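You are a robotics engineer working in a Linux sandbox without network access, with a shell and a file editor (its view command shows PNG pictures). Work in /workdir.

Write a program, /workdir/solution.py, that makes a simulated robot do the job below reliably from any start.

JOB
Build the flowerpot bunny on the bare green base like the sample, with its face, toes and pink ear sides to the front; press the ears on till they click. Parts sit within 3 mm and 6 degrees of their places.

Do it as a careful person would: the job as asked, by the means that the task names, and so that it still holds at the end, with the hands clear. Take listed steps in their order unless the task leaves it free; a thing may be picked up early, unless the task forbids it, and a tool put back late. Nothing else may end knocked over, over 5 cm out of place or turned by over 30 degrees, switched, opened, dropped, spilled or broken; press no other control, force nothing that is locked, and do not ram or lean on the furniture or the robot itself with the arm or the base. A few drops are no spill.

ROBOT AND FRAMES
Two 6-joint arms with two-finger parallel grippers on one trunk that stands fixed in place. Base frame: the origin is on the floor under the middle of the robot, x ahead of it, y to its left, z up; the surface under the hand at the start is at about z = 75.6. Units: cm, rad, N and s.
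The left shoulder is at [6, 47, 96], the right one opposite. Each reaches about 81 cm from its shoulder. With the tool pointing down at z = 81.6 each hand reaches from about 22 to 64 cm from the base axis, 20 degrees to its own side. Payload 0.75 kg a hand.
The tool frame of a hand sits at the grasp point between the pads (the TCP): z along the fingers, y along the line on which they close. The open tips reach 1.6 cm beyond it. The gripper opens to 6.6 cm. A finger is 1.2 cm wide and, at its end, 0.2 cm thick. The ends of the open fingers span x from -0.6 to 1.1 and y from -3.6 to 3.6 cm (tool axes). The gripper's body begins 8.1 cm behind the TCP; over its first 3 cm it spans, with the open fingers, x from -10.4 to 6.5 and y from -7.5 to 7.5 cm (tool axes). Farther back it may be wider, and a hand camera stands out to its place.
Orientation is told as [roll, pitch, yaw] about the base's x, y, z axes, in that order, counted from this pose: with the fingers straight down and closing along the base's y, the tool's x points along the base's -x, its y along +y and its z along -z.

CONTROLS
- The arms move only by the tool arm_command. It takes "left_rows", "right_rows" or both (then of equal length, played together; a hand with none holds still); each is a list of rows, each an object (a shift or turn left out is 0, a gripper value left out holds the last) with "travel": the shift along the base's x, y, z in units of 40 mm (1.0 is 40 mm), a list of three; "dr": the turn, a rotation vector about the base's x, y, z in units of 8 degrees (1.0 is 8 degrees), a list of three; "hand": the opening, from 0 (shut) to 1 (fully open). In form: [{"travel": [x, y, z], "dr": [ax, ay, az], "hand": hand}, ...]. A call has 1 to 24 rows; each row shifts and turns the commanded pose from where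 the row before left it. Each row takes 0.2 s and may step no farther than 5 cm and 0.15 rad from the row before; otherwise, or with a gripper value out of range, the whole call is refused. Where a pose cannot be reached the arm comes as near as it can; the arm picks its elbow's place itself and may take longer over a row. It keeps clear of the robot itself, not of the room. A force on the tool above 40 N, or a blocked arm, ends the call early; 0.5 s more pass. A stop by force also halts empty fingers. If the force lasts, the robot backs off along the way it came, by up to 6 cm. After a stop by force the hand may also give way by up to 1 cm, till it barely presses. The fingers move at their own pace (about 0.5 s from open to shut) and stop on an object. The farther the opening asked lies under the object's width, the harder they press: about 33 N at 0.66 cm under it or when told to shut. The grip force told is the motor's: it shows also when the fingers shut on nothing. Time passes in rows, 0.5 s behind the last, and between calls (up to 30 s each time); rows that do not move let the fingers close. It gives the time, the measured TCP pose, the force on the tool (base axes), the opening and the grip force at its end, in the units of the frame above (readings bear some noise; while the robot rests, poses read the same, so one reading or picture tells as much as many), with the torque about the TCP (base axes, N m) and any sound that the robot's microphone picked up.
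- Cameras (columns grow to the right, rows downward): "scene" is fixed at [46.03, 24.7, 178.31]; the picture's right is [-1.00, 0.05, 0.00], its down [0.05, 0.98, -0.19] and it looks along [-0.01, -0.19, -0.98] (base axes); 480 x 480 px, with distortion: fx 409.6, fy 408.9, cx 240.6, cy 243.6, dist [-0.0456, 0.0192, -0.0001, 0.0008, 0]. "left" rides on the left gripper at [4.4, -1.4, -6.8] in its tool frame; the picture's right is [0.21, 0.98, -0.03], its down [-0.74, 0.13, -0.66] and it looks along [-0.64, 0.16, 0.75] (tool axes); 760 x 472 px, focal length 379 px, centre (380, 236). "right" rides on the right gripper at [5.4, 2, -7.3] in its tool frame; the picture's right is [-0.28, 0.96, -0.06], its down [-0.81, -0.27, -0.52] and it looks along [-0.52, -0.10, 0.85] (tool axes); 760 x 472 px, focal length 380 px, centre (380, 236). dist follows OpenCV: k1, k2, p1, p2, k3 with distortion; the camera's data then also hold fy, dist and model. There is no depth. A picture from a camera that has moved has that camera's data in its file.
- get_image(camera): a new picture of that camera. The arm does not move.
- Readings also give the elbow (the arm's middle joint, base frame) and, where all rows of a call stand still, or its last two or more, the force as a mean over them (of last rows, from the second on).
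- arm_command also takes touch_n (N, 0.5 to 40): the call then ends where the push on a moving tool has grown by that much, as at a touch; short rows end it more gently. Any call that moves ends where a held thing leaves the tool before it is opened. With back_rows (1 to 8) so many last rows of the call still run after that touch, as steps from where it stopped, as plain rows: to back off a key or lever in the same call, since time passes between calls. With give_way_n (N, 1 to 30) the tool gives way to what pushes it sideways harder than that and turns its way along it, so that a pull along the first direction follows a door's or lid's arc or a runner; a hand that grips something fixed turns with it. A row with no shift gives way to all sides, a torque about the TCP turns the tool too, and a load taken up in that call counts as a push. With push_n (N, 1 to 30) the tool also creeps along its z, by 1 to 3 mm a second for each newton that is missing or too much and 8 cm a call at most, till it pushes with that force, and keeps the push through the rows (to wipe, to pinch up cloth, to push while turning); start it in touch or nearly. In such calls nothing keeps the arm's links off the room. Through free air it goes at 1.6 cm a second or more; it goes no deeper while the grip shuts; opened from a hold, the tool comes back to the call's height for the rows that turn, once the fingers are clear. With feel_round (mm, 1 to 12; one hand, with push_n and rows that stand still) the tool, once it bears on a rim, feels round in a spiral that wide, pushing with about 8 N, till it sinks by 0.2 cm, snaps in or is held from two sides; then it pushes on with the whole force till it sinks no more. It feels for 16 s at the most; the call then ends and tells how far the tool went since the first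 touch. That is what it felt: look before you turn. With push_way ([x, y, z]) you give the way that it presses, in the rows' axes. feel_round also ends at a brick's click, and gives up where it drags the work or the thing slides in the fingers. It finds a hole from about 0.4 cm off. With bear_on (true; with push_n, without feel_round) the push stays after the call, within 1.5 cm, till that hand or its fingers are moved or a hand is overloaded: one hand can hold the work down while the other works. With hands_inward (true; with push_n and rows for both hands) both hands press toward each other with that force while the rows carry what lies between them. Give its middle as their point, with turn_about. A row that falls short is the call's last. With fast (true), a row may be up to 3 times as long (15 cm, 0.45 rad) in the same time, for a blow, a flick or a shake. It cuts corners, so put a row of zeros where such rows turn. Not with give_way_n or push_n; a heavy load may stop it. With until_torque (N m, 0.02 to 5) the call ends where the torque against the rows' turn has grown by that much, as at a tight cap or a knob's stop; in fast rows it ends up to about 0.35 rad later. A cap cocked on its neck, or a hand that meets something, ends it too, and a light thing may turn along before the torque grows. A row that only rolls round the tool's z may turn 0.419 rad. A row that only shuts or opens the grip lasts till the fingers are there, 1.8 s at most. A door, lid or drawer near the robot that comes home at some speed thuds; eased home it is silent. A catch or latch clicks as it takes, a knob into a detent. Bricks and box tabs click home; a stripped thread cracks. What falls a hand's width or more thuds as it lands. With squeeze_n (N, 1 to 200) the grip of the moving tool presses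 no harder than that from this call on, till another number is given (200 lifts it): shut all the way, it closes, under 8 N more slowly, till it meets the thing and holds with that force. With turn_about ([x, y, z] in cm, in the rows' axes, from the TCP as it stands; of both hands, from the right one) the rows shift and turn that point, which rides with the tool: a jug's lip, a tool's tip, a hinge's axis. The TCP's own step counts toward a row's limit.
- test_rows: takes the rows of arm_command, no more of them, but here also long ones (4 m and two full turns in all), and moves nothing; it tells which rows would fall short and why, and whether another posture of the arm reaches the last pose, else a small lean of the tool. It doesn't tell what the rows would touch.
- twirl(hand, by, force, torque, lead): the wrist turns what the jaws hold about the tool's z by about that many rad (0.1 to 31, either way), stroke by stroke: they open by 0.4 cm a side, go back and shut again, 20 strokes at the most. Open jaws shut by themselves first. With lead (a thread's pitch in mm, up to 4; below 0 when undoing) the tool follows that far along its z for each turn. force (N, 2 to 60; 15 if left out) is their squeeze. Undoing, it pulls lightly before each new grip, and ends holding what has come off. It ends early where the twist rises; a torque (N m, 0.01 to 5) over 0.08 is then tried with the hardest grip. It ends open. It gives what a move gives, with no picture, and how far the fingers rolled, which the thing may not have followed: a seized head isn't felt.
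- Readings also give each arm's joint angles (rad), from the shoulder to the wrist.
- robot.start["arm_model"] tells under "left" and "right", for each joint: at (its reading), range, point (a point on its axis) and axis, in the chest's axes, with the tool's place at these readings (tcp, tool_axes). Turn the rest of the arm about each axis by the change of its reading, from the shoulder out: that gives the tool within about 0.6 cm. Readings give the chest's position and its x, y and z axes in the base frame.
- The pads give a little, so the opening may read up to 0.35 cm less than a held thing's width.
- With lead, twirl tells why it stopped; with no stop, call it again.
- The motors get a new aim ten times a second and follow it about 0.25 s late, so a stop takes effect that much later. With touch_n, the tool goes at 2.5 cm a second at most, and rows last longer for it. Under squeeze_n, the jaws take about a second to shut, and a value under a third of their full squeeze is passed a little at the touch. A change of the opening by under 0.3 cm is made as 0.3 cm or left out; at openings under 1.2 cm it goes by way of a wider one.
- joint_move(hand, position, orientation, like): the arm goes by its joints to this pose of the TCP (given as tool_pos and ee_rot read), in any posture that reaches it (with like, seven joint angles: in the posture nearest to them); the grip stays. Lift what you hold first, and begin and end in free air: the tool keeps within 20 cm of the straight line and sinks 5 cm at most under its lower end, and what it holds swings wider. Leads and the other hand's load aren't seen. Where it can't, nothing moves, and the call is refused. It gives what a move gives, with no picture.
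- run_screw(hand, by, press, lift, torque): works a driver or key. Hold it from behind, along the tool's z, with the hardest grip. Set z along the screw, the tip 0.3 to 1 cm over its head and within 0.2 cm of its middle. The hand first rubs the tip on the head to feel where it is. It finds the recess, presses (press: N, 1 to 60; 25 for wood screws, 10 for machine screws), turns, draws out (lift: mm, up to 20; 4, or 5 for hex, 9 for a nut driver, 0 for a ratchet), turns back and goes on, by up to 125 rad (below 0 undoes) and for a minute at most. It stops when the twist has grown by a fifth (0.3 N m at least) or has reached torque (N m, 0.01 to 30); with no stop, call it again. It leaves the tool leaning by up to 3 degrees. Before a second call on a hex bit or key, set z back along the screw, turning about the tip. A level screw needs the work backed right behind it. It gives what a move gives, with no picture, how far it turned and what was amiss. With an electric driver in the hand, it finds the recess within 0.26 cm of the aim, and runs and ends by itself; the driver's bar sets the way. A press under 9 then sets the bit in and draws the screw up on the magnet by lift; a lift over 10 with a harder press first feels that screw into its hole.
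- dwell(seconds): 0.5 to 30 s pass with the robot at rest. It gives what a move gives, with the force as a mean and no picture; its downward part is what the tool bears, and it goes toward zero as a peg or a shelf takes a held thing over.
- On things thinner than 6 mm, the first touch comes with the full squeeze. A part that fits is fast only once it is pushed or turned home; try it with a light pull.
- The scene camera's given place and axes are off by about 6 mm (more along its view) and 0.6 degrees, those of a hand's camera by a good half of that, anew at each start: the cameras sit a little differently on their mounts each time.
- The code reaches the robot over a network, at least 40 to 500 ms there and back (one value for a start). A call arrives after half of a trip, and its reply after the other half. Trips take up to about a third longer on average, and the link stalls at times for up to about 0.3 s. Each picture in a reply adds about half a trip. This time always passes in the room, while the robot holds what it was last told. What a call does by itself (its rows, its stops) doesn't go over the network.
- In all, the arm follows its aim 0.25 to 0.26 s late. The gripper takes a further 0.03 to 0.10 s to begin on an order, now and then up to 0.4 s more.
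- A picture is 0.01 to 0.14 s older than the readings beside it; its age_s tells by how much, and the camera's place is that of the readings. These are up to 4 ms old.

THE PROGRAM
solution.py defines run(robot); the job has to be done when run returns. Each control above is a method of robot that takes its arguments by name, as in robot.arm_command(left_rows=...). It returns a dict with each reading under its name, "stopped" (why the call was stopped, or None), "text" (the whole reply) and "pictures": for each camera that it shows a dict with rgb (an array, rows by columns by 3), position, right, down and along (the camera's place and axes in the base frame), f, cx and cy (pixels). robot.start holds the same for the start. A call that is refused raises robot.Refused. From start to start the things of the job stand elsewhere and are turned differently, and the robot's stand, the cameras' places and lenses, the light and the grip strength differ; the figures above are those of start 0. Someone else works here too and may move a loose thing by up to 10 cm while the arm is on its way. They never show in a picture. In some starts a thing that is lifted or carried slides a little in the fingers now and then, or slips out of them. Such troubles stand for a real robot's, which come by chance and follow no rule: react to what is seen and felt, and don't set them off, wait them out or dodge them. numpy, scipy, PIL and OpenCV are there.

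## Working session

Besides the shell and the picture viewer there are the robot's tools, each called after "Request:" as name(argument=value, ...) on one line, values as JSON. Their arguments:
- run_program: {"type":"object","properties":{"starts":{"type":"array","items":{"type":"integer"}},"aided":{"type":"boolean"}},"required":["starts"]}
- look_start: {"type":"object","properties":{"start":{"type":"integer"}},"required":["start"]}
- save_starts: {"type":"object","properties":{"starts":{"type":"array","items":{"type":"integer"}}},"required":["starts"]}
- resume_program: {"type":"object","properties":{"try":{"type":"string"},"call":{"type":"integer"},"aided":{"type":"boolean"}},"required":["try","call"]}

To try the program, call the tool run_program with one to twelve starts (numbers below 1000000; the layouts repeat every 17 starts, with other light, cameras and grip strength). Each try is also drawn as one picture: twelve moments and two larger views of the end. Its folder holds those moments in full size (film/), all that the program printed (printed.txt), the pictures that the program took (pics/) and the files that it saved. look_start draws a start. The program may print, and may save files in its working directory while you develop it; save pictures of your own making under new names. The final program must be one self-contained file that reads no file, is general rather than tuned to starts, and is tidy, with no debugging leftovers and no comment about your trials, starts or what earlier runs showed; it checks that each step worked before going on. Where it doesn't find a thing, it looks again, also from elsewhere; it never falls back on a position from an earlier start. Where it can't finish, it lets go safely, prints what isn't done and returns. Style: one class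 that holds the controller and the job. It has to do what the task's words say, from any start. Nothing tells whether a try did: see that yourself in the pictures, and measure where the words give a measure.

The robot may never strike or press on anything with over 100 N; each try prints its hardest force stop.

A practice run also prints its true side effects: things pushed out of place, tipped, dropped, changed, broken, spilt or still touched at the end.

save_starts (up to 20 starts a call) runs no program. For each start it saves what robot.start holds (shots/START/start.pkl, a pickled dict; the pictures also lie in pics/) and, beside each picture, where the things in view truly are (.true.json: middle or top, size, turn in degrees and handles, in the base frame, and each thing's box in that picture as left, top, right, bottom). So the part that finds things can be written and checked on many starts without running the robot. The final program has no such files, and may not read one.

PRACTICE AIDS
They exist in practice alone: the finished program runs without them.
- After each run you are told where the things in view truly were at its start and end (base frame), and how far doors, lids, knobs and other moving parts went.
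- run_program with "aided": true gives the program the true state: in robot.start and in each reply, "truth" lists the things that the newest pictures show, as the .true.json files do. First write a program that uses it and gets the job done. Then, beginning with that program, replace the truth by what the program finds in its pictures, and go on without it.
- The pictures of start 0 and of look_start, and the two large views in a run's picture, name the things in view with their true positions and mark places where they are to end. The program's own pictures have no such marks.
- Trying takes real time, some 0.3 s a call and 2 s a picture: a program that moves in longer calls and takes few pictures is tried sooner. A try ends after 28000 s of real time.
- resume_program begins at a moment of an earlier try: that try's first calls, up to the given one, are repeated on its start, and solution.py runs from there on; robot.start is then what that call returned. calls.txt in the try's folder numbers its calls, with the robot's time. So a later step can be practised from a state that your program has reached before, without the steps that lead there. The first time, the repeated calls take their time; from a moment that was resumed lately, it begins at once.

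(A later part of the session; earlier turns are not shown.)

```bash
cd /workdir && cat src/d_models.py src/e_vision.py src/f_grips.py
```

```text
# ---------------------------------------------------------------- shapes of the things
# A thing is a set of convex pieces. Its origin lies under its middle and its front faces -y.

WHITE, GREEN, BLUE, ORANGE = (235, 228, 215), (140, 185, 100), (155, 185, 225), (230, 130, 50)
WOOD, PINE, PINK, DARK, HOLE = (200, 155, 95), (230, 200, 135), (220, 140, 160), (35, 30, 28), (45, 28, 24)
FOLIAGE = (90, 140, 60)  # takes up room but has no fixed outline


def circle(corners):
    return about(Z, np.arange(corners) * 2 * np.pi / corners)[:, :2, 0]


SQUARE, ROUND = grid([-1, 1], [-1, 1]), circle(40)


def loft(rings, at=(0, 0, 0), section=ROUND):
    """Corner points of a stack of rings, each given as (height, radius) or (height, x radius, y radius)."""
    return np.vstack([np.c_[section * ring[1:], np.full(len(section), ring[0])] for ring in rings]) + at


def bead(radii, pose):
    return carry(pose, loft([(np.cos(a), np.sin(a)) for a in np.linspace(0.15, np.pi - 0.15, 8)])[::2] * radii)


def spot(radius, at):
    return loft([(-1 / 200, radius), (1 / 200, radius)], at)


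def plate(outline, front, back):
    """Corner points of an upright plate whose outline is given as (height, half width)."""
    return np.array([(side * half, y, z) for z, half in outline for side in (-1, 1) for y in (front, back)])


def mirrored(colour, points):
    return [(colour, points), (colour, points * [-1, 1, 1])]


def oval(power):
    return np.sign(ROUND) * abs(ROUND) ** power


def on_face(radii, swing, rise, depth):
    return bead(radii, shift(1.9 * Z) @ about(Z, swing) @ about(X, -rise) @ shift(-depth * Y))


PIECES = {
    "base": [(GREEN, loft([(0, 5.49), (1.45 - 1 / 20, 5.49), (1.45, 5.49 - 1 / 20)])),
             (WOOD, loft([(1.45, 0.371), (9.07, 0.371), (9.234, 0.23)], (0, 1.145, 0))),
             *mirrored(WOOD, loft([(1.45, 0.255, 0.745), (2.00, 0.255, 0.745), (2.17, 0.21, 0.69)],
                                  (1.523, -3.425, 0), SQUARE)),
             ((35, 50, 25), spot(0.40, (4.20, -0.74, 1.45)))],
    "paw": [(WHITE, loft([(0, 1.11, 1.62), (1.03, 1.11, 1.62), (1.28, 1.03, 1.50), (1.406, 0.89, 1.33)],
                         section=oval(0.85))),
            (PINK, spot(0.492, (0, 0.294, 1.406))), (PINK, spot(0.195, (0, -0.852, 1.406))),
            *mirrored(PINK, spot(0.195, (0.479, -0.611, 1.406)))],
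    "pot": [(WHITE, loft([(0, 2.76), (1.08, 2.76)])), (WHITE, loft([(1.08, 2.60), (4.951, 1.90)])),
            (HOLE, spot(0.42, (0, 0, 4.951)))],
    "ruff": [(BLUE, loft([(0.08, 2.43), (0.78, 2.43)], section=circle(84))), (HOLE, spot(0.42, (0, 0, 0.78)))],
    "head": [(WHITE, loft([(z, np.sqrt(2.478 ** 2 - (z - 1.897) ** 2)) for z in np.linspace(0, 3.80, 16)])),
             *mirrored(WOOD, loft([(3.80, 0.185), (4.46, 0.185), (4.565, 0.11)], (1.00, 0, 0))),
             *mirrored(DARK, on_face((0.21, 0.05, 0.24), 0.379, 0.245, 2.485)),
             *mirrored(PINK, on_face((0.36, 0.05, 0.264), 0.659, -0.115, 2.485)),
             (PINK, on_face((0.34, 0.194, 0.19), 0, -0.033, 2.48))],
    "ear": [(WHITE, plate([(0, 0.50), (1, 0.675), (2, 0.80), (3, 0.865), (4, 0.785), (4.55, 0.664), (5.19, 0.42),
                           (5.56, 0.06)], -0.459, 0.459)),
            (PINK, plate([(1.06, 0.30), (2, 0.43), (3, 0.50), (4, 0.426), (4.60, 0.25), (4.83, 0.09)],
                         -0.459 - 1 / 50, -0.459))],
    "carrot": [(ORANGE, loft([(0, 0.255), (0.20, 0.36), (2, 0.36)])),
               (ORANGE, loft([(0.55, 1 / 4), (2.46, 0.645), (3.58, 0.755), (4.34, 0.735), (4.63, 0.455)])),
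               (FOLIAGE, loft([(4.63, 0.25), (5.7, 0.7), (6.09, 0.55)], section=circle(8)))],
    "holder": [(PINE, loft([(0, 6.20, 1.91), (1.53, 6.20, 1.91)], section=SQUARE))],
    "plinth": [(WOOD, loft([(0, 5.70), (2.05, 5.70)], section=SQUARE))],
}
FLOOR, DOWEL = 1.46, np.array([0, 1.145, 0])
SEATS = [("paw", (1.523, -3.425, FLOOR)), ("paw", (-1.523, -3.425, FLOOR)), ("carrot", (4.2, -0.74, 0.42)),
         ("pot", DOWEL + FLOOR * Z), ("ruff", DOWEL + 6.41 * Z), ("head", DOWEL + 7.28 * Z),
         ("ear", DOWEL + (1, 0, 11.1)), ("ear", DOWEL + (-1, 0, 11.1))]
PIECES["sample"] = PIECES["plinth"] + [(colour, points + at + 2.15 * Z) for kind, at in [("base", 0), *SEATS]
                                       for colour, points in PIECES[kind][:2]]
FINGER = np.array([(-0.18, 0.01, 1.66), (0.81, 0.01, 1.66), (-0.18, 0.2, 1.66), (0.81, 0.2, 1.66),
                   (-2.557, 0.657, -5), (1.857, 0.657, -5), (-2.67, 2.55, -5), (2.14, 3.142, -5)])
PIECES["jaws"] = [(DARK, (FINGER + 3.3 * Y) * [1, side, 1]) for side in (1, -1)]

# The ways in which a thing can lie, as turns from upright; the usual way comes first.
RESTS = {"base": [0 * X], "sample": [0 * X], "holder": [0 * X], "ruff": [0 * X], "carrot": [1.48 * X],
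         "paw": [0 * X, np.pi * Y, np.pi / 2 * Y, -np.pi / 2 * Y], "pot": [0 * X, np.pi * X, 1.79 * X],
         "ear": [0 * X, np.pi / 2 * X, -np.pi / 2 * X, np.pi / 2 * Y, -np.pi / 2 * Y],
         "head": [0 * X, *[angle * np.r_[way, 0] for angle in (1.2, 1.8, 2.4) for way in circle(8)]]}
# How many turns about its own axis leave a thing's outline much the same.
LOOKALIKES = {"base": 24, "sample": 12, "holder": 1, "ruff": 3, "carrot": 1, "paw": 2, "pot": 1, "ear": 2, "head": 16}

# The turns, in degrees, under which a thing that lies in its usual way is looked for.
YAWS = {"base": [0], "sample": range(0, 360, 30), "holder": range(0, 180, 10), "ruff": [0], "pot": [0], "head": [0],
        "carrot": range(0, 360, 15), "paw": range(0, 180, 45), "ear": range(0, 180, 30)}

def tint(rgb):
    """A colour as redness, yellowness and a weak term for its lightness."""
    red, green, blue = np.moveaxis(np.asarray(rgb, np.float32), -1, 0)
    top = np.maximum(np.maximum(red, green), blue) + 40
    return np.stack([(red - green) / top, ((red + green) / 2 - blue) / top, 0.22 * np.log(top / 255)], -1)


def looks_of(colours):
    """The tints of paints in plain light, in glare and in shade."""
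    colours = np.array(colours)
    return tint(np.stack([colours, np.minimum(1.4 * colours + 40, 255), colours * [0.6, 0.55, 0.45]], -2))


def unlikeness(tints, looks):
    return np.min([norm(tints - looks[..., k, :]) + odd for k, odd in enumerate((0, 0.05, 0.1))], 0)


def white_balance(views):
    """Gains that make a camera's bright, pale pixels grey."""
    colours = np.vstack([view.rgb[::4, ::4].reshape(-1, 3) for view in views] + [(200, 200, 200)]).astype(np.float32)
    pale = colours[(colours.max(1) < 245) & (colours.min(1) > np.maximum(150, 0.7 * colours.max(1)))]
    return np.median(pale.mean(1, keepdims=True) / pale, 0)


def shape_of(pieces):
    """The edges of convex pieces with the faces beside them, and the planes that bound each piece."""
    edges, hulls, first = [], [], 0
    for index, (colour, points) in enumerate(pieces):
        hull = ConvexHull(points)
        face, corner = np.nonzero(hull.neighbors > np.arange(len(hull.neighbors))[:, None])
        normals = hull.equations[np.c_[face, hull.neighbors[face, corner]], :3]
        ends = hull.simplices[face[:, None], (corner[:, None] + [1, 2]) % 3] + first
        bend = (normals[:, 0] * normals[:, 1]).sum(1)
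        sharp = (bend < 0.8) & (hull.volume > 4)
        edges.append([a[(bend < 0.99999) & (colour != FOLIAGE)] for a in (ends, normals, sharp, np.full(len(face), index))])
        planes = hull.equations[np.unique(np.round(hull.equations[:, :3] * 5), axis=0, return_index=True)[1]]
        hulls.append(Record(planes=planes, points=points))
        first += len(points)
    ends, normals, sharp, piece = map(np.concatenate, zip(*edges))
    return Record(points=np.vstack([points for _, points in pieces]), ends=ends, normals=normals, sharp=sharp,
                  piece=piece, hulls=hulls, looks=looks_of([colour for colour, _ in pieces]),
                  middles=np.array([points.mean(0) for _, points in pieces]),
                  radii=np.array([norm(points - points.mean(0)).max() for _, points in pieces]))


SHAPES = {kind: shape_of(pieces) for kind, pieces in PIECES.items()}
SHAPES["ruff"].points[:168, :2] *= np.tile([1, 0.994, 0.974, 0.94, 0.974, 0.994], 28)[:, None]  # its scallops
JAWS = [shape_of([(DARK, points * [1, side, 1]) for points in (FINGER, grid([-3.3, 2.5], [0.8, 3], [-7, -4.8]))])
        for side in (1, -1)]
PALM = shape_of([(DARK, grid([-3.3, 2.6], [-7.5, 7.5], [-10, -6.5])), (DARK, grid([-3.5, 2], [-3, 3], [-23, -10])),
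                 (DARK, grid([-11.7, -3.5], [-2.3, 2.3], [-13.5, -9.2]))])
SLEEVE = shape_of([(DARK, grid([-3, 3], [-3, 3], [-3, FOREARM]))])


# ---------------------------------------------------------------- fitting shapes to pictures

def arm_blockers(arm, q, width):
    """What of an arm can stand in a camera's way, as (shape, pose, margin)."""
    elbow, tool = links(arm.side, q)
    jaws = [(jaw, tool @ shift(side * width / 2 * Y), 0.12) for jaw, side in zip(JAWS, (1, -1))]
    return jaws + [(PALM, tool, 0.0), (SLEEVE, elbow, 0.0)]


def free_pixels(view):
    free = np.ones(view.rgb.shape[:2], np.uint8)
    for shape, pose, _ in view.blockers:
        for hull in shape.hulls:
            points = carry(pose, hull.points)
            points = points[carry(inverse(view.camera), points)[:, 2] > 0.5]
            if len(points) > 2:
                cv2.fillConvexPoly(free, cv2.convexHull(project(view, points).astype(np.int32)), 0)
    return cv2.erode(free, np.ones((9, 9)))


def hidden(eye, points, blockers, owners=None):
    """Which points the blockers hide from the eye; owners names the first blocker's piece that each lies on."""
    lost = np.zeros(len(points), bool)
    for rank, (shape, pose, margin) in enumerate(blockers):
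        back = np.linalg.inv(pose)
        start, stops = carry(back, eye), carry(back, points)
        towards = shape.middles - start
        grazed = norm(towards) ** 2 - (unit(stops - start) @ towards.T) ** 2 < (shape.radii + margin) ** 2
        if rank == 0 and owners is not None:
            grazed[range(len(points)), owners] = False
        for index in np.flatnonzero(grazed.any(0)):
            near, planes = grazed[:, index] & ~lost, shape.hulls[index].planes
            slope = (stops[near] - start) @ planes[:, :3].T + 1e-12
            crossing = (margin - planes[:, :3] @ start - planes[:, 3]) / slope
            lost[near] = np.where(slope < 0, crossing, 0).max(1) < np.where(slope > 0, crossing, 1).min(1)
    return lost


def outline(view, shape, pose, blockers, spacing=3.0):
    """Visible points on a shape's edges, with their pixels and the outward direction in the picture."""
    eye = view.camera[:3, 3]
    sight = carry(np.linalg.inv(pose), eye) - shape.points[shape.ends[:, 0]]
    facing = np.einsum("efk,ek->ef", shape.normals, sight) > 0
    rim = facing[:, 0] != facing[:, 1]
    edge = np.flatnonzero(rim | (facing[:, 0] & shape.sharp))
    corners = carry(pose, shape.points)[shape.ends[edge]]
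    along = project(view, corners[:, 1]) - project(view, corners[:, 0])
    reach = np.r_[0, np.cumsum(np.minimum(norm(along), 600))]
    which, part = np.divmod(np.interp(np.arange(0.5, reach[-1], spacing), reach, range(len(reach))), 1)
    which = which.astype(int)
    points = corners[which, 0] + part[:, None] * (corners[which, 1] - corners[which, 0])
    pixels = project(view, points)
    keep = (abs(pixels - view.centre) < view.centre - 4).all(1) & ((points - eye) @ view.camera[:3, 2] > 1)
    keep[keep] = ~hidden(eye, points[keep], [(shape, pose, -0.03), *blockers], shape.piece[edge[which[keep]]])
    edge, points, across = edge[which[keep]], points[keep], unit(along[which[keep], ::-1] * [1, -1])
    slope = np.einsum("ni,nik->nk", across, pixel_slopes(view, points))
    middles = carry(pose, shape.middles)[shape.piece[edge]]
    outward = np.sign(((points - middles) * slope).sum(1))[:, None]
    return Record(points=points, pixels=pixels[keep], across=across * outward, slope=slope * outward,
                  edge=edge, part=part[keep],  # DEV
                  rim=rim[edge], piece=shape.piece[edge], looks=shape.looks[shape.piece[edge]])


def edges_near(view, line, reach):
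    """The likeliest edges across each outline point: their distances in pixels, their worth and their polarity."""
    steps = np.arange(-reach - 4, reach + 4.1, 0.5)
    spots = (line.pixels[:, None] + steps[:, None] * line.across[:, None]).astype(np.float32)
    aside = (1.2 * line.across[:, None, ::-1] * [1, -1]).astype(np.float32)
    strips = [cv2.remap(view.rgb, spots + k * aside, None, cv2.INTER_LINEAR, borderMode=cv2.BORDER_REPLICATE)
              * view.arm.balance for k in (-1, 0, 1)]
    colours = sum(strips) / 3
    jump = norm(ndimage.gaussian_filter1d(colours, 1.3, axis=1, order=1)) * 2
    drift = norm(ndimage.gaussian_filter1d(strips[2] - strips[0], 1.3, axis=1)) / 2.4
    tints = tint(colours)
    unlike = unlikeness(tints, line.looks[:, None])
    inner, outer = unlike[:, :-8], unlike[:, 8:]
    before, peak, after = jump[:, 3:-5], jump[:, 4:-4], jump[:, 5:-3]
    faint = 1.5 + 0.025 * colours[:, 4:-4].max(2)
    worth = ((peak > before) & (peak >= after)) * peak ** 2 / (peak ** 2 + faint ** 2 + 4 * drift[:, 4:-4] ** 2)
    worth *= np.where(line.rim[:, None], np.exp(-2 * inner ** 2) * (0.55 + 0.45 * np.tanh((outer - inner) / 0.1)),
                      0.5 * np.exp(-8 * np.maximum(inner, outer) ** 2))
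    offset = steps[4:-4] + 0.25 * (after - before) / np.maximum(2 * peak - before - after, 1e-3)
    polarity = np.tanh((tints[:, :-8, 2] - tints[:, 8:, 2]) / 0.2)
    best = np.argsort(-worth, 1)[:, :2 + int(reach) // 5]
    return [np.take_along_axis(a, best, 1) for a in (np.clip(offset, -99, 99), worth, polarity)]


def settle(design, offsets, worth, prior, steps, widths):
    """Moves trial steps onto the edges by soft assignment; returns the best step and each edge's share in it."""
    for width in widths:
        width = np.reshape(width, (-1, 1, 1))
        match = worth * np.exp(-0.5 * ((offsets - (steps @ design.T)[..., None]) / width) ** 2)
        share = match / (match.sum(2, keepdims=True) + 0.15) / np.maximum(width, 1) ** 2
        stiffness = (design.T * share.sum(2)[:, None]) @ design + np.eye(len(prior))
        steps = np.linalg.solve(stiffness, ((share * offsets).sum(2) @ design - prior)[..., None])[..., 0]
    best = np.argmax(np.log(match.sum(2) + 0.15).sum(1) - 2 * ((steps + prior) ** 2).sum(1))
    return steps[best], match[best], stiffness[best]


def leeway(pose, pivot, spreads):
    """Steps in a thing's own axes for shifts along and turns about the axes of a pivot pose."""
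    local = inverse(pose) @ pivot
    axes = local[:3, :3]
    return np.block([[axes, np.cross(local[:3, 3], axes.T).T], [0 * axes, axes]]) * spreads


def support(lines, thing=None, view=None):
    """The share of the outlines, of one thing or view or of all, that the pictures bear out."""
    met = [a.met[a.rim] for a in lines if (thing is None or a.thing is thing) and view in (None, a.view)]
    return sum(map(np.sum, met)) / (sum(map(len, met)) + 8)


def evidence(lines):
    return sum((line.met[line.rim] - 0.15).sum() for line in lines)


# ---------------------------------------------------------------- finding things

CELL, TILE = 0.4, 10.0
PALETTE = looks_of([WHITE, GREEN, BLUE, ORANGE, PINE])
COMPASS = circle(12)


def rim_map(view, paint):
    """For each outward direction, how well each pixel of the halved picture passes for the rim of a paint."""
    if paint not in view.rims:
        colours = cv2.pyrDown(view.rgb) * view.arm.balance
        unlike = unlikeness(tint(colours), PALETTE[paint])
        down, right = np.gradient(colours, axis=(0, 1))
        xx, xy, yy = [np.einsum("ijk,ijk->ij", a, b) for a, b in ((right, right), (right, down), (down, down))]
        faint = (3 + 0.05 * colours.max(2)) ** 2
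        layers = []
        for x, y in COMPASS.tolist():
            jump = x * x * xx + 2 * x * y * xy + y * y * yy
            inner, outer = [np.roll(unlike, (round(k * y), round(k * x)), (0, 1)) for k in (1.6, -1.6)]
            worth = jump / (faint + 4 * (xx + yy) - 3 * jump) * np.exp(-2 * inner ** 2)
            layers.append(worth * (0.55 + 0.45 * np.tanh((outer - inner) / 0.1)))
        view.rims[paint] = (255 * np.where(view.free[::2, ::2], layers, 0.15)).astype(np.uint8)
    return view.rims[paint]


def rim_match(view, shape, pose, offsets):
    """How well a shape's outline lies on edges of its paint, for each of many shifts of the pose."""
    spacing = view.focal * shape.radii.max() / norm(pose[:3, 3] - view.camera[:3, 3]) / 5
    line = outline(view, shape, pose, [], spacing)
    unlike = norm(line.looks[:, :1] - PALETTE[:, 0])
    paints = np.where(line.rim & (unlike.min(1) < 0.01), unlike.argmin(1), -1)
    lens = np.array([[view.focal, 0, view.centre[0] + 1], [0, view.focal, view.centre[1] + 1], [0, 0, 2]])
    lens = lens @ view.camera[:3, :3].T
    total = np.full(len(offsets), 0.15 * 4)
    for paint in set(paints) - {-1}:
        layers, mine = rim_map(view, paint), paints == paint
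        rays = np.float32(lens @ (line.points[mine] - view.camera[:3, 3]).T)[..., None] + np.float32(lens @ offsets.T)[:, None]
        column, row = (rays[:2] / np.maximum(rays[2], 1)).astype(np.int32)
        ways = (line.across[mine] @ COMPASS.T).argmax(1)[:, None]
        total += layers.take(np.ravel_multi_index((ways, row, column), layers.shape, "clip")).sum(0) / 255
    return total / (np.count_nonzero(paints >= 0) + 4)


def depth_outside(shape, points):
    return np.min([(points @ hull.planes[:, :3].T + hull.planes[:, 3]).max(-1) for hull in shape.hulls], 0)


def resting(kind, rest, scale):
    """The pose of a thing that lies over the origin, on the plane z = 0."""
    points = carry(turn(rest), SHAPES[kind].points * scale)
    return shift(-np.r_[(points.min(0) + points.max(0))[:2] / 2, points[:, 2].min()]) @ turn(rest)


# ---------------------------------------------------------------- grips and the room that a hand needs
# A ball is (x, y, z, radius, the gap that it likes to keep).

def finger_balls():
    depth, across = grid([0.1, 0.45, 0.85, 1.35, 2, 2.8, 3.8, 5, 6.4, 7.6], [0, 0.5, 1]).T
    radius = 0.1 + 0.16 * depth
    x = (1 - across) * (-0.1 - 0.25 * depth) + across * (0.73 + 0.07 * depth)
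    return np.c_[x, 0.1 + 0.26 * depth, 1.66 - depth, radius, 0.1 + 0.17 * depth]


FINGER_BALLS = finger_balls()
PALM_BALLS = np.vstack([grid([-1.8, 1.1], np.linspace(-6, 6, 7), [-8.4], [2.0], [1.5]),
                        grid([-0.7], [0], [-12, -15, -18, -21], [3.7], [1.5]),
                        grid([-5.5, -8, -10.2], [-0.8, 0.8], [-11.3], [2.5], [1.5]),
                        grid([3.5, 5.5], [0], [-10], [1.6], [1.5])])
PINCH = np.array([0.31, 0, 1.16])
# Where each kind may be pinched: (y, z, turn of the closing line from y in degrees, width, drawback).
PINCHES = {"paw": [(0, 0.9, 90, 2.22, 0), (0, 0.9, 0, 3.24, 0.3)], "ear": [(0, 3.2, 0, 0.92, 0), (0, 3.2, 90, 1.73, 1.5)],
           "carrot": [(0.1, 3.5, 90, 1.5, 0), (0.2, 0.8, 90, 0.72, 1.5)],
           **{kind: [(0, z, way, width, 0) for way in range(0, 180, 15)]
              for kind, z, width in (("pot", 3.0, 4.6), ("ruff", 0.82, 4.8), ("head", 1.9, 4.95))}}
ROUND_KINDS = ("pot", "ruff", "carrot")


def hand_balls(arm, width):
    camera = np.r_[carry(nudge(arm.bracket, arm.error[6:]), -0.9 * Z), 1.6, 1.5]
    finger = FINGER_BALLS + [0, width / 2, 0, 0, 0]
    return np.vstack([finger, finger * [1, -1, 1, 1, 1], PALM_BALLS, camera])


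def grips_for(kind, scale):
    """Tool poses in the frame of a thing, with the width and the drawback of each."""
    leans = about(Y, np.radians(np.arange(0, 360, 10)))
    poses = [shift([0, y * scale, z * scale]) @ about(Z, np.radians(way + flip)) @ leans @ shift(-PINCH)
             for y, z, way, _, _ in PINCHES[kind] for flip in (0, 180)]
    *_, widths, drawbacks = np.repeat(PINCHES[kind], 2 * len(leans), 0).T
    return np.vstack(poses), widths * scale, drawbacks


def strain(q):
    """How badly a posture suits fine work: nearly stretched or folded, the wrist straight or at its stops."""
    ease = np.maximum(0, np.maximum([-1.2, -0.6, 1.1, -2.2, 0.65, -2.5] - q, q - [1.8, 0.9, 2.0, 2.2, 1.7, 2.5]))
    return np.where((ease < [0.3, 0.25, 0.5, 0.5, 0.35, 0.35]).all(-1), 6 * (ease ** 2).sum(-1), np.inf)


def crowding(gaps, wishes):
    """The cost of the tightest of some gaps, given the gap that each ball likes to keep."""
    tightness = np.maximum(0, (wishes - gaps) / (wishes + 0.1)).max(-1)
    return np.where(tightness < 1, 2 * tightness ** 2, 100 * tightness)
```

```bash
cd /workdir && cat src/m_motion.py src/n_seeing.py
```

```text
TABLE_GUESS = 75.6
AREA = (22, -58), (74, 52)
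OPEN = 6.6
REGRIP = 1.5
# How far above its seat a part passes the top of its peg, and how far above it the two begin to fit closely.
ENTRIES = {"paw": (0.72, 0.72), "carrot": (1.04, 1.04), "pot": (7.77, 3.2), "ruff": (2.76, 2.76), "head": (1.95, 1.95),
           "ear": (0.75, 0.75)}
CLOUD = 0.5 * np.vstack([np.eye(3), -np.eye(3)])
HAND_SPINE = np.array([(0, 0, -2), (0, 5, -8), (0, -5, -8), (3, 0, -8), (-8, 0, -11), (0, 0, -14), (0, 0, -20)])
SIZE_SPREAD = 0.04
VIEW_NOISE = np.array([0.03, 0.03, 0.03, 1e-3, 1e-3, 1e-3, 0.25])
SAG = np.array([0, -0.020, -0.008, 0, -0.003, 0])
STICTION = np.array([4.5, 13, 6, 1.5, 2, 3]) * 1e-3
REST = np.array([0.2, -0.1, 1.6, 0.0, 1.3, 0.0])
SURVEY = np.array([
    [0.3, 0.1, 1.4, -0.3, 1.5, -1.1], [0.3, 0.3, 1.2, -0.3, 1.8, -0.4], [0.5, 0.3, 1.3, -0.1, 1.1, -2.5],
    [1.0, 0.5, 1.1, -0.9, 1.6, -2.3], [0.9, 0.5, 1.0, 0.0, 0.9, -1.9], [1.2, 0.2, 1.5, -0.7, 0.9, -1.9],
    [0.8, 0.3, 1.3, 0.7, 1.3, 0.7], [0.8, 0.4, 1.1, 0.4, 1.6, 1.0], [0.8, 0.3, 1.3, 0.6, 0.9, 1.6],
    [0.8, 0.0, 1.6, 0.2, 1.3, 2.0], [0.2, -0.2, 1.9, 0.7, 1.0, 2.2], [0.4, 0.1, 1.4, 0.2, 1.9, 0.6]])


class Setback(Exception):
    """A step did not come out as planned."""


class BunnyBuilder:
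    def __init__(self, robot):
        self.robot = robot
        self.reply = robot.start
        self.random = np.random.default_rng(0)
        self.things, self.scale, self.table = [], 1.0, TABLE_GUESS
        self.arms = []
        for name, side in SIDES.items():
            model, picture = robot.start["arm_model"][name], robot.start["pictures"][name]
            tool = frame(model["tool_axes"], np.add(model["tcp"], robot.start["chest position"]))
            self.arms.append(Record(
                name=name, side=side, bracket=inverse(tool) @ camera_pose(picture), error=np.zeros(12),
                bias=SAG.copy(), heading=np.zeros(6), aim=None, q=None, width=None, load=None,
                balance=np.ones(3, np.float32)))
        self.take_in(robot.start)

    # ------------------------------------------------------------ driving the arms

    def take_in(self, reply):
        """Notes a reply; the finer tool position sharpens the coarse joint readings."""
        self.reply = reply
        for arm in self.arms:
            q = np.array(reply[arm.name + "_joint angles"])[JOINTS]
            miss = reply[arm.name + "_tool_pos"] - tool_at(arm.side, q)[:3, 3]
            arm.q = q + np.linalg.pinv(jacobian(arm.side, q)[:3]) @ miss + arm.error[:6]
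            arm.tool = tool_at(arm.side, arm.q)
            arm.width = reply[arm.name + "_grip_width"]

    def anchor(self, arm, rise=1.0):
        """Makes the commanded pose known by one absolute move."""
        aim = shift(rise * Z) @ tool_at(arm.side, arm.q - arm.error[:6])
        angles = Rotation.from_matrix((aim @ FINGERS_DOWN)[:3, :3]).as_euler("xyz")
        self.take_in(self.robot.joint_move(hand=arm.name, position=aim[:3, 3].tolist(), orientation=angles.tolist()))
        arm.aim, arm.bias = aim, SAG.copy()

    def follow(self, arm, path, **options):
        """Drives through a list of true joint angles, leading each joint by its sag and stiction."""
        if arm.aim is None:
            self.anchor(arm)
        rows = []
        for before, q in zip([arm.q, *path], path):
            arm.heading = np.where(abs(q - before) > 7e-4, np.sign(q - before), arm.heading)
            aim = tool_at(arm.side, q - arm.error[:6] + arm.bias + STICTION * arm.heading)
            step = step_between(arm.aim, aim)
            count = int(max(norm(step[:3]) / 4.9, norm(step[3:]) / 0.148)) + 1
            rows += [{"travel": (step[:3] / count / 4).tolist(), "dr": np.degrees(step[3:] / count / 8).tolist()}] * count
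            arm.aim = aim
        for first in range(0, len(rows), 24):
            self.take_in(self.robot.arm_command(**{arm.name + "_rows": rows[first:first + 24]}, **options))
            trouble = self.reply["stopped"] or next((v for k, v in self.reply.items() if "out of reach" in k), None)
            if trouble:
                arm.aim = None
                raise Setback(f"the {arm.name} arm was held up: {trouble}")

    def glide(self, arm, goal, stride=1.5, **options):
        """Moves the tool straight to a pose."""
        step = step_between(arm.tool, goal)
        count = int(max(norm(step[:3]) / stride, norm(step[3:]) / 0.08)) + 1
        path = joints_for(arm.side, nudge(arm.tool, np.outer(np.arange(1, count + 1) / count, step)))
        if path[:, 2].min() < 0.3 or abs(np.diff([arm.q, *path], axis=0)).max() > 1:
            raise Setback(f"the {arm.name} arm cannot reach straight on")
        self.follow(arm, [*path, path[-1]][:2 * count - 1], **options)
        return path[-1] - arm.q

    def creep(self, arm, goal, tolerance=0.1, point=PINCH, tries=5):
        """Glides to a pose in free air, again and again, learning the joints' sag, till a tool point is there."""
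        for attempt in range(tries):
            arm.bias += np.clip(0.6 * self.glide(arm, goal), -0.01, 0.01)
            miss = carry(arm.tool, point) - carry(goal, point)
            if norm(miss * [1, 1, 0.5]) < tolerance * (1 + attempt / tries):
                break
        print('  creep', attempt + 1, miss.round(2), (arm.bias * 1e3).round())  # DEV

    def set_fingers(self, arm, width, **options):
        rows = [{"hand": float(np.clip(width / OPEN, 0, 1))}, {}]
        self.take_in(self.robot.arm_command(**{arm.name + "_rows": rows}, **options))
    # ------------------------------------------------------------ seeing

    def view_of(self, arm, picture):
        reading = joints_for(arm.side, camera_pose(picture) @ inverse(arm.bracket))
        view = Record(arm=arm, rgb=np.ascontiguousarray(picture["rgb"], np.uint8), focal=picture["f"],
                      centre=np.array([picture["cx"], picture["cy"]]) - 0.5, reading=reading, rims={},
                      stances=[(a, reading if a is arm else a.q - a.error[:6], a.width) for a in self.arms])
        return self.register(view)

    def register(self, view):
        """Works out from the calibration where the camera and the hands stood for a view."""
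        view.camera = camera_at(view.arm, view.reading, view.arm.error)
        view.tools = {a.name: tool_at(a.side, q + a.error[:6]) for a, q, _ in view.stances}
        view.blockers = [b for a, q, width in view.stances for b in arm_blockers(a, q + a.error[:6], width)]
        view.free = free_pixels(view)
        return view

    def snap(self, arm):
        return self.view_of(arm, self.robot.get_image(camera=arm.name)["pictures"][arm.name])

    def place_of(self, thing, view=None):
        """A thing's pose in the room; that of a held thing is kept relative to the tool."""
        if thing.hand is None:
            return thing.pose
        return (view.tools[thing.hand.name] if view else thing.hand.tool) @ thing.pose

    def solid(self, thing, view=None):
        return SHAPES[thing.kind], self.place_of(thing, view) @ np.diag([self.scale] * 3 + [1])

    def trace(self, view, thing, reach):
        """A thing's outline in a view with the edges found near it, or None where it is out of sight."""
        shape, pose = self.solid(thing, view)
        if (abs(project(view, pose[:3, 3]) - view.centre) > view.centre + 500).any():
            return None
        others = [(*self.solid(other, view), 0.0) for other in self.things if other is not thing]
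        line = outline(view, shape, pose, view.blockers + others)
        if len(line.points) < 6:
            return None
        line.offsets, line.worth, line.polarity = edges_near(view, line, reach)
        slope, local = line.slope @ pose[:3, :3] / self.scale, (line.points - pose[:3, 3]) @ pose[:3, :3] / self.scale
        line.by_pose, line.by_scale = np.c_[slope, np.cross(local, slope)], (local * slope).sum(1)
        line.by_camera = -np.c_[line.slope, np.cross(line.points - view.camera[:3, 3], line.slope)]
        line.thing = thing
        return line

    def fit(self, views, moves, reaches=(8, 3), calibration=None):
        """Fits things to views. Each move (things, pivot, spreads) lets some things move together.

        With calibration, a square root of the covariance of the arms' errors, these and the
        things' common scale are fitted too. Returns the outlines with how well each point is met.
        """
        things = list({id(thing): thing for group, _, _ in moves for thing in group}.values())
        ways = [np.hstack([leeway(self.place_of(thing), pivot, spreads) * any(t is thing for t in group)
                           for group, pivot, spreads in moves]) for thing in things]
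        own = 6 * len(moves)
        shared = own + (0 if calibration is None else 25)
        total = np.zeros(shared + 7 * len(views))
        views = [Record(**vars(view)) for view in views]
        lines = []
        for reach in reaches:
            lines, blocks = [], []
            for index, view in enumerate(views):
                mine = slice(shared + 7 * index, shared + 7 * index + 7)
                steady = camera_at(view.arm, view.reading, view.arm.error + 1e-5 * np.eye(13, 12))
                view.camera = nudge(steady[-1], total[mine][:6] * VIEW_NOISE[:6])
                for thing, way in zip(things, ways):
                    line = self.trace(view, thing, reach)
                    if line:
                        block = np.zeros((len(line.points), len(total)))
                        block[:, :own] = line.by_pose @ way
                        block[:, mine] = np.c_[line.by_camera, line.polarity[:, 0]] * VIEW_NOISE
                        if calibration is not None:
                            block[:, own] = SIZE_SPREAD * line.by_scale
                            block[:, own + 1:shared] = (line.by_camera @ step_between(steady[-1], steady[:-1]).T / 1e-5
                                                        @ calibration.reshape(2, 12, 24)[int(view.arm.side < 0)])
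                        line.offsets -= block[:, mine][:, 6:] * total[mine][6]
                        line.view = index
                        line.block, line.v = block, view  # DEV
                        lines.append(line)
                        blocks.append(block)
            if not lines:
                break
            design = np.vstack(blocks)
            offsets, worth = np.vstack([a.offsets for a in lines]), np.vstack([a.worth for a in lines])
            step = np.zeros(len(total))
            if reach > 4:
                some = slice(None, None, 1 + len(design) // 900)
                trials = self.random.normal(size=(40, own)) * np.linspace(0, 1.2, 40)[:, None]
                widths = np.geomspace(np.tile([reach / 2, reach / 4], 20), 0.8, 10)
                step[:own] = settle(design[some, :own], offsets[some], worth[some], total[:own], trials, widths)[0]
            widths = np.geomspace(min(reach / 2, 1.5), 0.7, 5)
            step, match, _ = settle(design, offsets, worth, total, step[None], widths)
            for line, met in zip(lines, np.split(match.max(1), np.cumsum([len(a.points) for a in lines]))):
                line.met = met
            total += step
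            for thing, way in zip(things, ways):
                thing.pose = thing.pose @ nudge(np.eye(4), way @ step[:own])
            if calibration is not None:
                self.scale *= 1 + SIZE_SPREAD * step[own]
                for arm, change in zip(self.arms, np.split(calibration @ step[own + 1:shared], 2)):
                    arm.error = arm.error + change
        self.total = total  # DEV
        return lines
```

```bash
cd /workdir && cat src/o_survey.py src/p_planning.py
```

```text
    def best_views(self, views, point, count):
        """The views that show a point from nearest."""
        def shows(view):
            column, row = project(view, point).astype(int)
            return 15 < column < view.free.shape[1] - 15 and 15 < row < len(view.free) - 15 and view.free[row, column]
        return sorted(filter(shows, views), key=lambda view: norm(view.camera[:3, 3] - point))[:count]

    def middle_of(self, thing):
        points = SHAPES[thing.kind].hulls[0].points if thing.kind in ("base", "sample") else SHAPES[thing.kind].points
        return carry(self.place_of(thing), (points.min(0) + points.max(0)) / 2 * self.scale)

    def sliding(self, thing, spread, swing, rise=0.03, tilt=0.003):
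        return [thing], shift(self.middle_of(thing)), [spread, spread, rise, tilt, tilt, swing]

    def face(self, thing, views, rise=0.03):
        """Tries the turns about its own axis that leave a thing's outline alike, and keeps the best."""
        count, first, trials = LOOKALIKES[thing.kind], thing.pose, []
        for angle in np.arange(count) * 2 * np.pi / count:
            thing.pose = first @ about(Z, angle)
            lines = self.fit(views, [self.sliding(thing, 0.1, 0.15, rise)], (4, 3))
            trials.append((evidence(lines), thing.pose, lines))
        _, thing.pose, lines = max(trials, key=lambda trial: trial[0])
        return lines

    def room_at(self, points, ignored=None):
        """How far points lie outside the known things."""
        depths = [depth_outside(SHAPES[t.kind], carry(np.linalg.inv(self.solid(t)[1]), points))
                  for t in self.things if t is not ignored]
        return np.min([*depths, np.full(points.shape[:-1], 99)], 0)

    def likely_poses(self, kind, views, starts, low, high):
        """Shifted copies of the start poses, within an area, whose outlines the views show best."""
        counts = np.ceil(np.subtract(high, low) / TILE).astype(int)
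        size = np.subtract(high, low) / counts
        spans = [np.arange(-side / 2, side / 2, CELL) for side in size]
        offsets = grid(*spans, [0])
        found = []
        for index in np.ndindex(*counts):
            tile = np.r_[low + size * index + size / 2, 0]
            near = self.best_views(views, tile + (self.table + 2) * Z, 6)
            for start in starts if near else []:
                shape, pose = self.solid(Record(kind=kind, pose=shift(tile) @ start, hand=None))
                score = sum(rim_match(view, shape, pose, offsets) for view in near) / (len(near) + 0.5)
                sheet = score.reshape(len(spans[0]), -1)
                peaks = np.flatnonzero(sheet == ndimage.maximum_filter(sheet, 7))
                found += [(score[i], tile + offsets[i], start) for i in peaks]
        tried = []
        for score, place, start in sorted(found, key=lambda entry: -entry[0])[:600]:
            thing = Record(kind=kind, pose=shift(place) @ start, hand=None, seat=None)
            thing.score = score  # DEV
            middle = self.middle_of(thing)
            if sum(norm(middle - other) < 1.5 for other in tried) < 2 and self.room_at(middle) > 0.25:
                tried.append(middle)
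                yield thing

    def find(self, kind, views, starts, area, wanted=1, rise=0.03):
        """Adds the things of a kind that the views bear out, none of them inside a thing already known."""
        trials = []
        for thing in itertools.islice(self.likely_poses(kind, views, starts, *area), 40):
            if len(trials) >= 6 and sum(merit > 0.45 for merit, _, _ in trials) >= 2 * wanted - 1:
                break
            near = self.best_views(views, self.middle_of(thing), 8)
            if len(near) >= 2:
                trials.append((support(self.fit(near, [self.sliding(thing, 0.3, 0.2, rise)], (8, 4))), thing, near))
        found = []
        for merit, thing, near in sorted(trials, key=lambda trial: -trial[0]):
            if len(found) < wanted and merit > 0.2 and self.room_at(self.middle_of(thing)) > 0.25:
                thing.merit = support(self.face(thing, near, rise))
                if thing.merit > 0.25:
                    found.append(thing)
                    self.things.append(thing)
        print('find', kind, ['%.2f/%.2f' % (t.merit, t.score) for t in found], 'others', ['%.2f/%.2f' % (m, t.score) for m, t, _ in trials if self.room_at(self.middle_of(t)) > .25][:6])  # DEV
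        return found

    def seat_camera(self, arm, views):
        """Finds how a camera sits on its bracket from the fingers, which stay sharp in the mean of its pictures."""
        arm.balance = white_balance(views)
        view = Record(**vars(views[0]))
        view.rgb, view.blockers = np.mean([view.rgb for view in views], 0).astype(np.uint8), []
        jaws = Record(kind="jaws", pose=np.eye(4), hand=arm)
        l = self.fit([view], [([jaws], view.camera, [0.3] * 3 + [0.002] * 3)], (70, 40, 15, 5, 3))
        arm.error[6:] = step_between(arm.bracket, inverse(jaws.pose) @ nudge(arm.bracket, arm.error[6:]))
        print('jaws', round(support(l), 2), arm.error[6:].round(3))  # DEV

    def take_stock(self, views):
        """Calibrates the arms on the survey's views and finds the things in them."""
        self.things, self.scale = [], 1.0
        for arm in self.arms:
            self.seat_camera(arm, [view for view in views if view.arm is arm])
        self.table, self.tabletop, self.doubt = calibrate(self.arms, [self.register(view) for view in views], self.table)
        self.scale = 1.02
        for view in views:
            self.register(view)
        for kinds, rise in ((["base"], 0.3), (["sample", "holder", "head", "pot", "ruff", "carrot", "paw", "ear"], 0.1)):
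            for kind in kinds:
                area, height = self.homes(kind, AREA)[0]
                self.find(kind, views, self.lying(kind, height)[0], area, 1 + (kind in ("paw", "ear")), rise)
            self.level(views)
        self.bare = self.bare_spots(views)

    def bare_spots(self, views):
        """Spots between the things where the table shows nothing else, as (x, y, distance from all that is odd)."""
        spans = [np.arange(a, b, 0.5) for a, b in zip(*AREA)]
        cells = grid(*spans, [self.table])
        tints = []
        for view in views:
            seen = np.where(view.free[..., None], tint(cv2.blur(view.rgb, (5, 5)) * view.arm.balance), np.nan)
            tints.append(cv2.remap(seen, np.float32(project(view, cells)).reshape(len(spans[0]), -1, 2), None,
                                   cv2.INTER_NEAREST, borderValue=[np.nan] * 3).reshape(-1, 3))
        tints = np.ma.median(np.ma.masked_invalid(tints), 0).filled(9)
        corners = np.vstack([self.tabletop, *[carry(self.solid(t)[1], SHAPES[t.kind].points)[:, :2] for t in self.things]])
        inset = -(np.c_[cells[:, :2], np.ones(len(cells))] @ ConvexHull(corners).equations.T).max(1)
        open_table = self.room_at(cells) > 2.5
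        odd = open_table & (norm(tints - np.median(tints[open_table & (inset > 0)], 0)) > 0.17)
        clear = np.minimum(0.5 * ndimage.distance_transform_edt(~odd.reshape(len(spans[0]), -1)).ravel(), inset + 1)
        self.chart = tints.reshape(len(spans[0]), -1, 3), clear.reshape(len(spans[0]), -1)  # DEV
        return np.c_[cells[:, :2], clear][clear > 4.5]

    def homes(self, kind, area):
        """The areas and heights at which a kind is looked for: ears on the holder first, all on the table."""
        tops = [carry(self.solid(t)[1], SHAPES["holder"].points) for t in self.things if (kind, t.kind) == ("ear", "holder")]
        return [((top.min(0)[:2], top.max(0)[:2]), top[:, 2].max()) for top in tops] + [(area, self.table)]

    def lying(self, kind, height):
        """For each way that a kind may lie, its poses over the origin."""
        return [shift(height * Z) @ about(Z, np.radians(range(0, 360, 15) if rank else YAWS[kind]))
                @ resting(kind, rest, self.scale) for rank, rest in enumerate(RESTS[kind])]

    def level(self, views):
        """Refines calibration, scale and table height with all things resting on one level table."""
        for reaches in ((4, 4, 3), (3, 2)):
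            for thing in self.things:
                thing.pose[2, 3] = self.lying(thing.kind, self.homes(thing.kind, AREA)[0][1])[0][0, 2, 3]
            moves = [self.sliding(t, 0.2, 0.05, *((0.05, 0.01) if t.kind in ("ear", "carrot") else (0, 0)))
                     for t in self.things]
            self.fit(views, moves + [(self.things, np.eye(4), 0.3 * np.eye(6)[2])], reaches, self.doubt)
            self.table = self.things[0].pose[2, 3]
        for view in views:
            self.register(view)


    # ------------------------------------------------------------ planning

    def other(self, arm):
        return self.arms[arm is self.arms[0]]

    def cramp(self, poses, balls, ignored):
        """The cost of balls that ride on each of some poses coming close to the table or to the things on it."""
        centres = carry(poses, balls[:, :3])
        gaps = centres[..., 2] - self.table
        for thing in self.things:
            if thing.hand is None and thing is not ignored:
                shape = SHAPES[thing.kind]
                local = carry(inverse(thing.pose), centres) / self.scale
                near = (np.maximum(shape.points.min(0) - local, local - shape.points.max(0)).max(-1)
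                        < balls[:, 3] + balls[:, 4])
                gaps[near] = np.minimum(gaps[near], self.scale * depth_outside(shape, local[near]))
        return crowding(gaps - balls[:, 3], balls[:, 4])

    def clash(self, arm, q, other_q):
        """The cost of an arm's postures coming close to the other arm."""
        def spine(side, angles):
            elbow, tool = links(side, angles)
            return np.concatenate([carry(tool, HAND_SPINE), carry(elbow, np.outer([8, 16, 24], Z))], -2)
        gaps = norm(spine(arm.side, q)[..., None, :] - spine(-arm.side, other_q)).min(-1)
        return crowding(gaps - 9, 4.0)

    def grip_cost(self, arm, tools, widths, thing):
        """The cost of holding a thing at each of some tool poses, with the fingers opened to some widths."""
        upright, level = -tools[..., 2, 2], abs(tools[..., 2, 1])
        cost = np.where((upright > 0.1) & (level < 0.2), 0.6 * (1 - upright) + 3 * level, np.inf)
        able = np.isfinite(cost)
        cost[able] += strain(joints_for(arm.side, tools[able]))
        for width in np.unique(widths):
            able = np.isfinite(cost) & (widths == width)
            cost[able] += self.cramp(tools[able], hand_balls(arm, min(width, OPEN)), thing)
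            cost[able] += 0.3 * strain(joints_for(arm.side, shift(5 * Z) @ tools[able]))
        return cost

    def seat_poses(self, seat):
        """The poses that a thing may have in its seat."""
        kind = SEATS[seat][0]
        return self.seat_pose(seat) @ about(Z, np.radians(range(0, 360, 15 if kind in ROUND_KINDS else 360)))

    def stopovers(self, thing):
        """Poses on bare spots of the table where a thing can be put down for a new grip."""
        room = self.room_at(np.c_[self.bare[:, :2], np.full(len(self.bare), self.table + 0.7)], thing)
        spots = []
        for index in np.argsort(-np.minimum(room, 7) - 0.1 * self.bare[:, 2]):
            if room[index] > 4 and all(norm(self.bare[index, :2] - spot) > 7 for spot in spots):
                spots.append(self.bare[index, :2])
        rests = [resting(thing.kind, rest, self.scale) for rest in RESTS[thing.kind][:1]]
        places = shift(np.c_[np.reshape(spots[:12], (-1, 2)), np.full(len(spots[:12]), self.table)])
        return (places[:, None, None] @ about(Z, np.radians(range(0, 360, 15)))[:, None] @ rests).reshape(-1, 4, 4)

    def plan(self, thing, seat):
        """The cheapest first grip on a thing's way to its seat, and what remains to pay from each later pose."""
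        grips, widths, drawbacks = grips_for(thing.kind, self.scale)
        goals = self.seat_poses(seat)
        poses = np.vstack([goals, self.stopovers(thing)])
        final = (np.arange(len(poses)) < len(goals))[:, None]
        costs = np.array([self.grip_cost(arm, poses[:, None] @ grips, widths + np.where(final, 0.5, 1.0), thing)
                          for arm in self.arms])
        costs = (costs + drawbacks) * np.where(final, 2, 1)
        left = np.where(final[:, 0], 0, np.inf)
        for _ in range(4):
            onward = (costs + left[:, None]).min(1, keepdims=True)
            left = np.minimum(left, (costs + onward).min((0, 2)) + REGRIP)
        # A hand that stands a little aside or askew pushes a slim thing into line as it shuts.
        aside, askew = grid([0, -0.3, 0.3], [0, -0.25, 0.25, -0.5, 0.5] if thing.kind in ("carrot", "ear") else [0]).T
        pinches = self.place_of(thing) @ grips @ shift(PINCH + np.outer(aside, Y))[:, None]
        tools = nudge(pinches, np.outer(askew, np.eye(6)[5])[:, None]) @ shift(-PINCH)
        total = [self.grip_cost(arm, tools, widths + 1.0, thing) for arm in self.arms] + onward + drawbacks
        total += (2 * abs(aside) + 8 * abs(askew))[:, None]
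        side, tweak, grip = np.unravel_index(total.argmin(), total.shape)
        return Record(thing=thing, arm=self.arms[side], tool=tools[tweak, grip], grip=grips[grip], width=widths[grip],
                      cost=total.min(), poses=poses, left=left)

    def viewpoint(self, arm, marks, other_q, eyes=()):
        """Joint angles from which an arm's camera sees some marks (point, thing) well, and not as other eyes do."""
        count, target = 3000, np.mean([point for point, _ in marks], 0)
        swing, dip, roll, distance, right, down = self.random.uniform(
            [-np.pi, 0.3, -np.pi, 14, -0.45, -0.3], [np.pi, 1.12, np.pi, 34, 0.45, 0.15], (count, 6)).T
        cameras = (shift(target) @ about(Z, swing) @ about(Y, np.pi - dip) @ shift(-np.outer(distance, Z))
                   @ about(Z, roll) @ turn(np.c_[down, -right, 0 * down]))
        tools = cameras @ inverse(nudge(arm.bracket, arm.error[6:]))
        q = joints_for(arm.side, tools)
        sights = [cameras[:, :3, 3] - target, *[np.tile(eye - target, (count, 1)) for eye in eyes]]
        known = sum((np.eye(3) - unit(s)[:, None] * unit(s)[..., None]) / np.maximum(norm(s), 15)[:, None, None] ** 2
                    for s in sights) + np.diag([1e-5, 1e-5, 3e-4])
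        cost = np.sqrt(np.linalg.inv(known).trace(axis1=1, axis2=2)) / 15 + 0.2 * strain(q) + 0.05 * norm(q - arm.q)
        best = np.argsort(cost)[:250]
        cost = cost[best] + self.cramp(tools[best], self.travel_balls(arm, 2.5), None)
        cost += np.max([self.clash(arm, q[best], angles) for angles in other_q], 0)
        rival = arm_blockers(self.other(arm), other_q[0], self.other(arm).width)
        stage = Record(tools={self.other(arm).name: tool_at(-arm.side, other_q[0])})
        least, choice = 50, None
        for price, index in sorted(zip(cost, best)):
            if price < least:
                for point, owner in marks:
                    blockers = [(*self.solid(t, stage), 0.1) for t in self.things if t is not owner]
                    blockers += rival + arm_blockers(arm, q[index], arm.width)[:2]
                    price += 3 * hidden(cameras[index, :3, 3], point + CLOUD, blockers).mean() / len(marks)
                least, choice = min((least, choice), (price, index), key=lambda pair: pair[0])
        if choice is None:
            raise Setback(f"the {arm.name} camera has no view of the work")
        print('  viewpoint %.2f dist %.0f dip %.0f' % (least, distance[choice], np.degrees(dip[choice])))  # DEV
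        return q[choice]

    def travel_balls(self, arm, gap):
        """The balls of a hand and of what it holds, each wishing for a wide gap."""
        balls = hand_balls(arm, arm.width)
        if arm.load:
            points = np.vstack([hull.points[::1 + len(hull.points) // 30] for hull in SHAPES[arm.load.kind].hulls])
            balls = np.vstack([balls, np.c_[carry(arm.load.pose, points * self.scale), np.zeros((len(points), 2))]])
        return np.c_[balls[:, :4], np.full(len(balls), gap)]

    def route(self, arm, goal):
        """The cheapest of some ways through joint space, as its cost and its corners."""
        lift, balls = np.array([0, -1, 0.3, 0, 0.3, 0]), self.travel_balls(arm, 2.5)
        ways = [[]] + [[arm.q + h * lift, goal + h * lift] for h in (0.08, 0.16, 0.26, 0.38, 0.5)]
        ways += [[arm.q + h * lift, (arm.q + goal + REST) / 3 + 0.3 * lift + self.random.normal(0, 0.2, 6), goal + h * lift]
                 for h in np.linspace(0, 0.4, 12)]
        priced = []
        for way in ways:
            corners = np.array([arm.q, *way, goal])
            q = np.vstack([joint_steps(arm.side, a, b, 1.5) for a, b in zip(corners, corners[1:])])
            tight = self.cramp(tool_at(arm.side, q), balls, None) + self.clash(arm, q, self.other(arm).q)
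            priced.append((0.04 * len(q) + tight.sum() + 100 * np.isinf(strain(corners[2:-2])).sum(), corners))
            if tight.sum() < 0.2:
                break
        return min(priced, key=lambda pair: pair[0])

    def travel(self, arm, goal):
        """Takes an arm to some joint angles, clear of all that is known; the other arm makes way if it must."""
        cost, corners = self.route(arm, goal)
        if cost > 30 and norm(self.other(arm).q - REST) > 0.2 and goal is not REST:
            self.travel(self.other(arm), REST)
            cost, corners = self.route(arm, goal)
        print('  travel', arm.name, 'cost %.1f' % cost, len(corners), goal.round(2))  # DEV
        if cost > 100:
            raise Setback(f"the {arm.name} arm has no free way")
        self.follow(arm, [*np.vstack([joint_steps(arm.side, a, b, 2.5) for a, b in zip(corners, corners[1:])]), goal])
```

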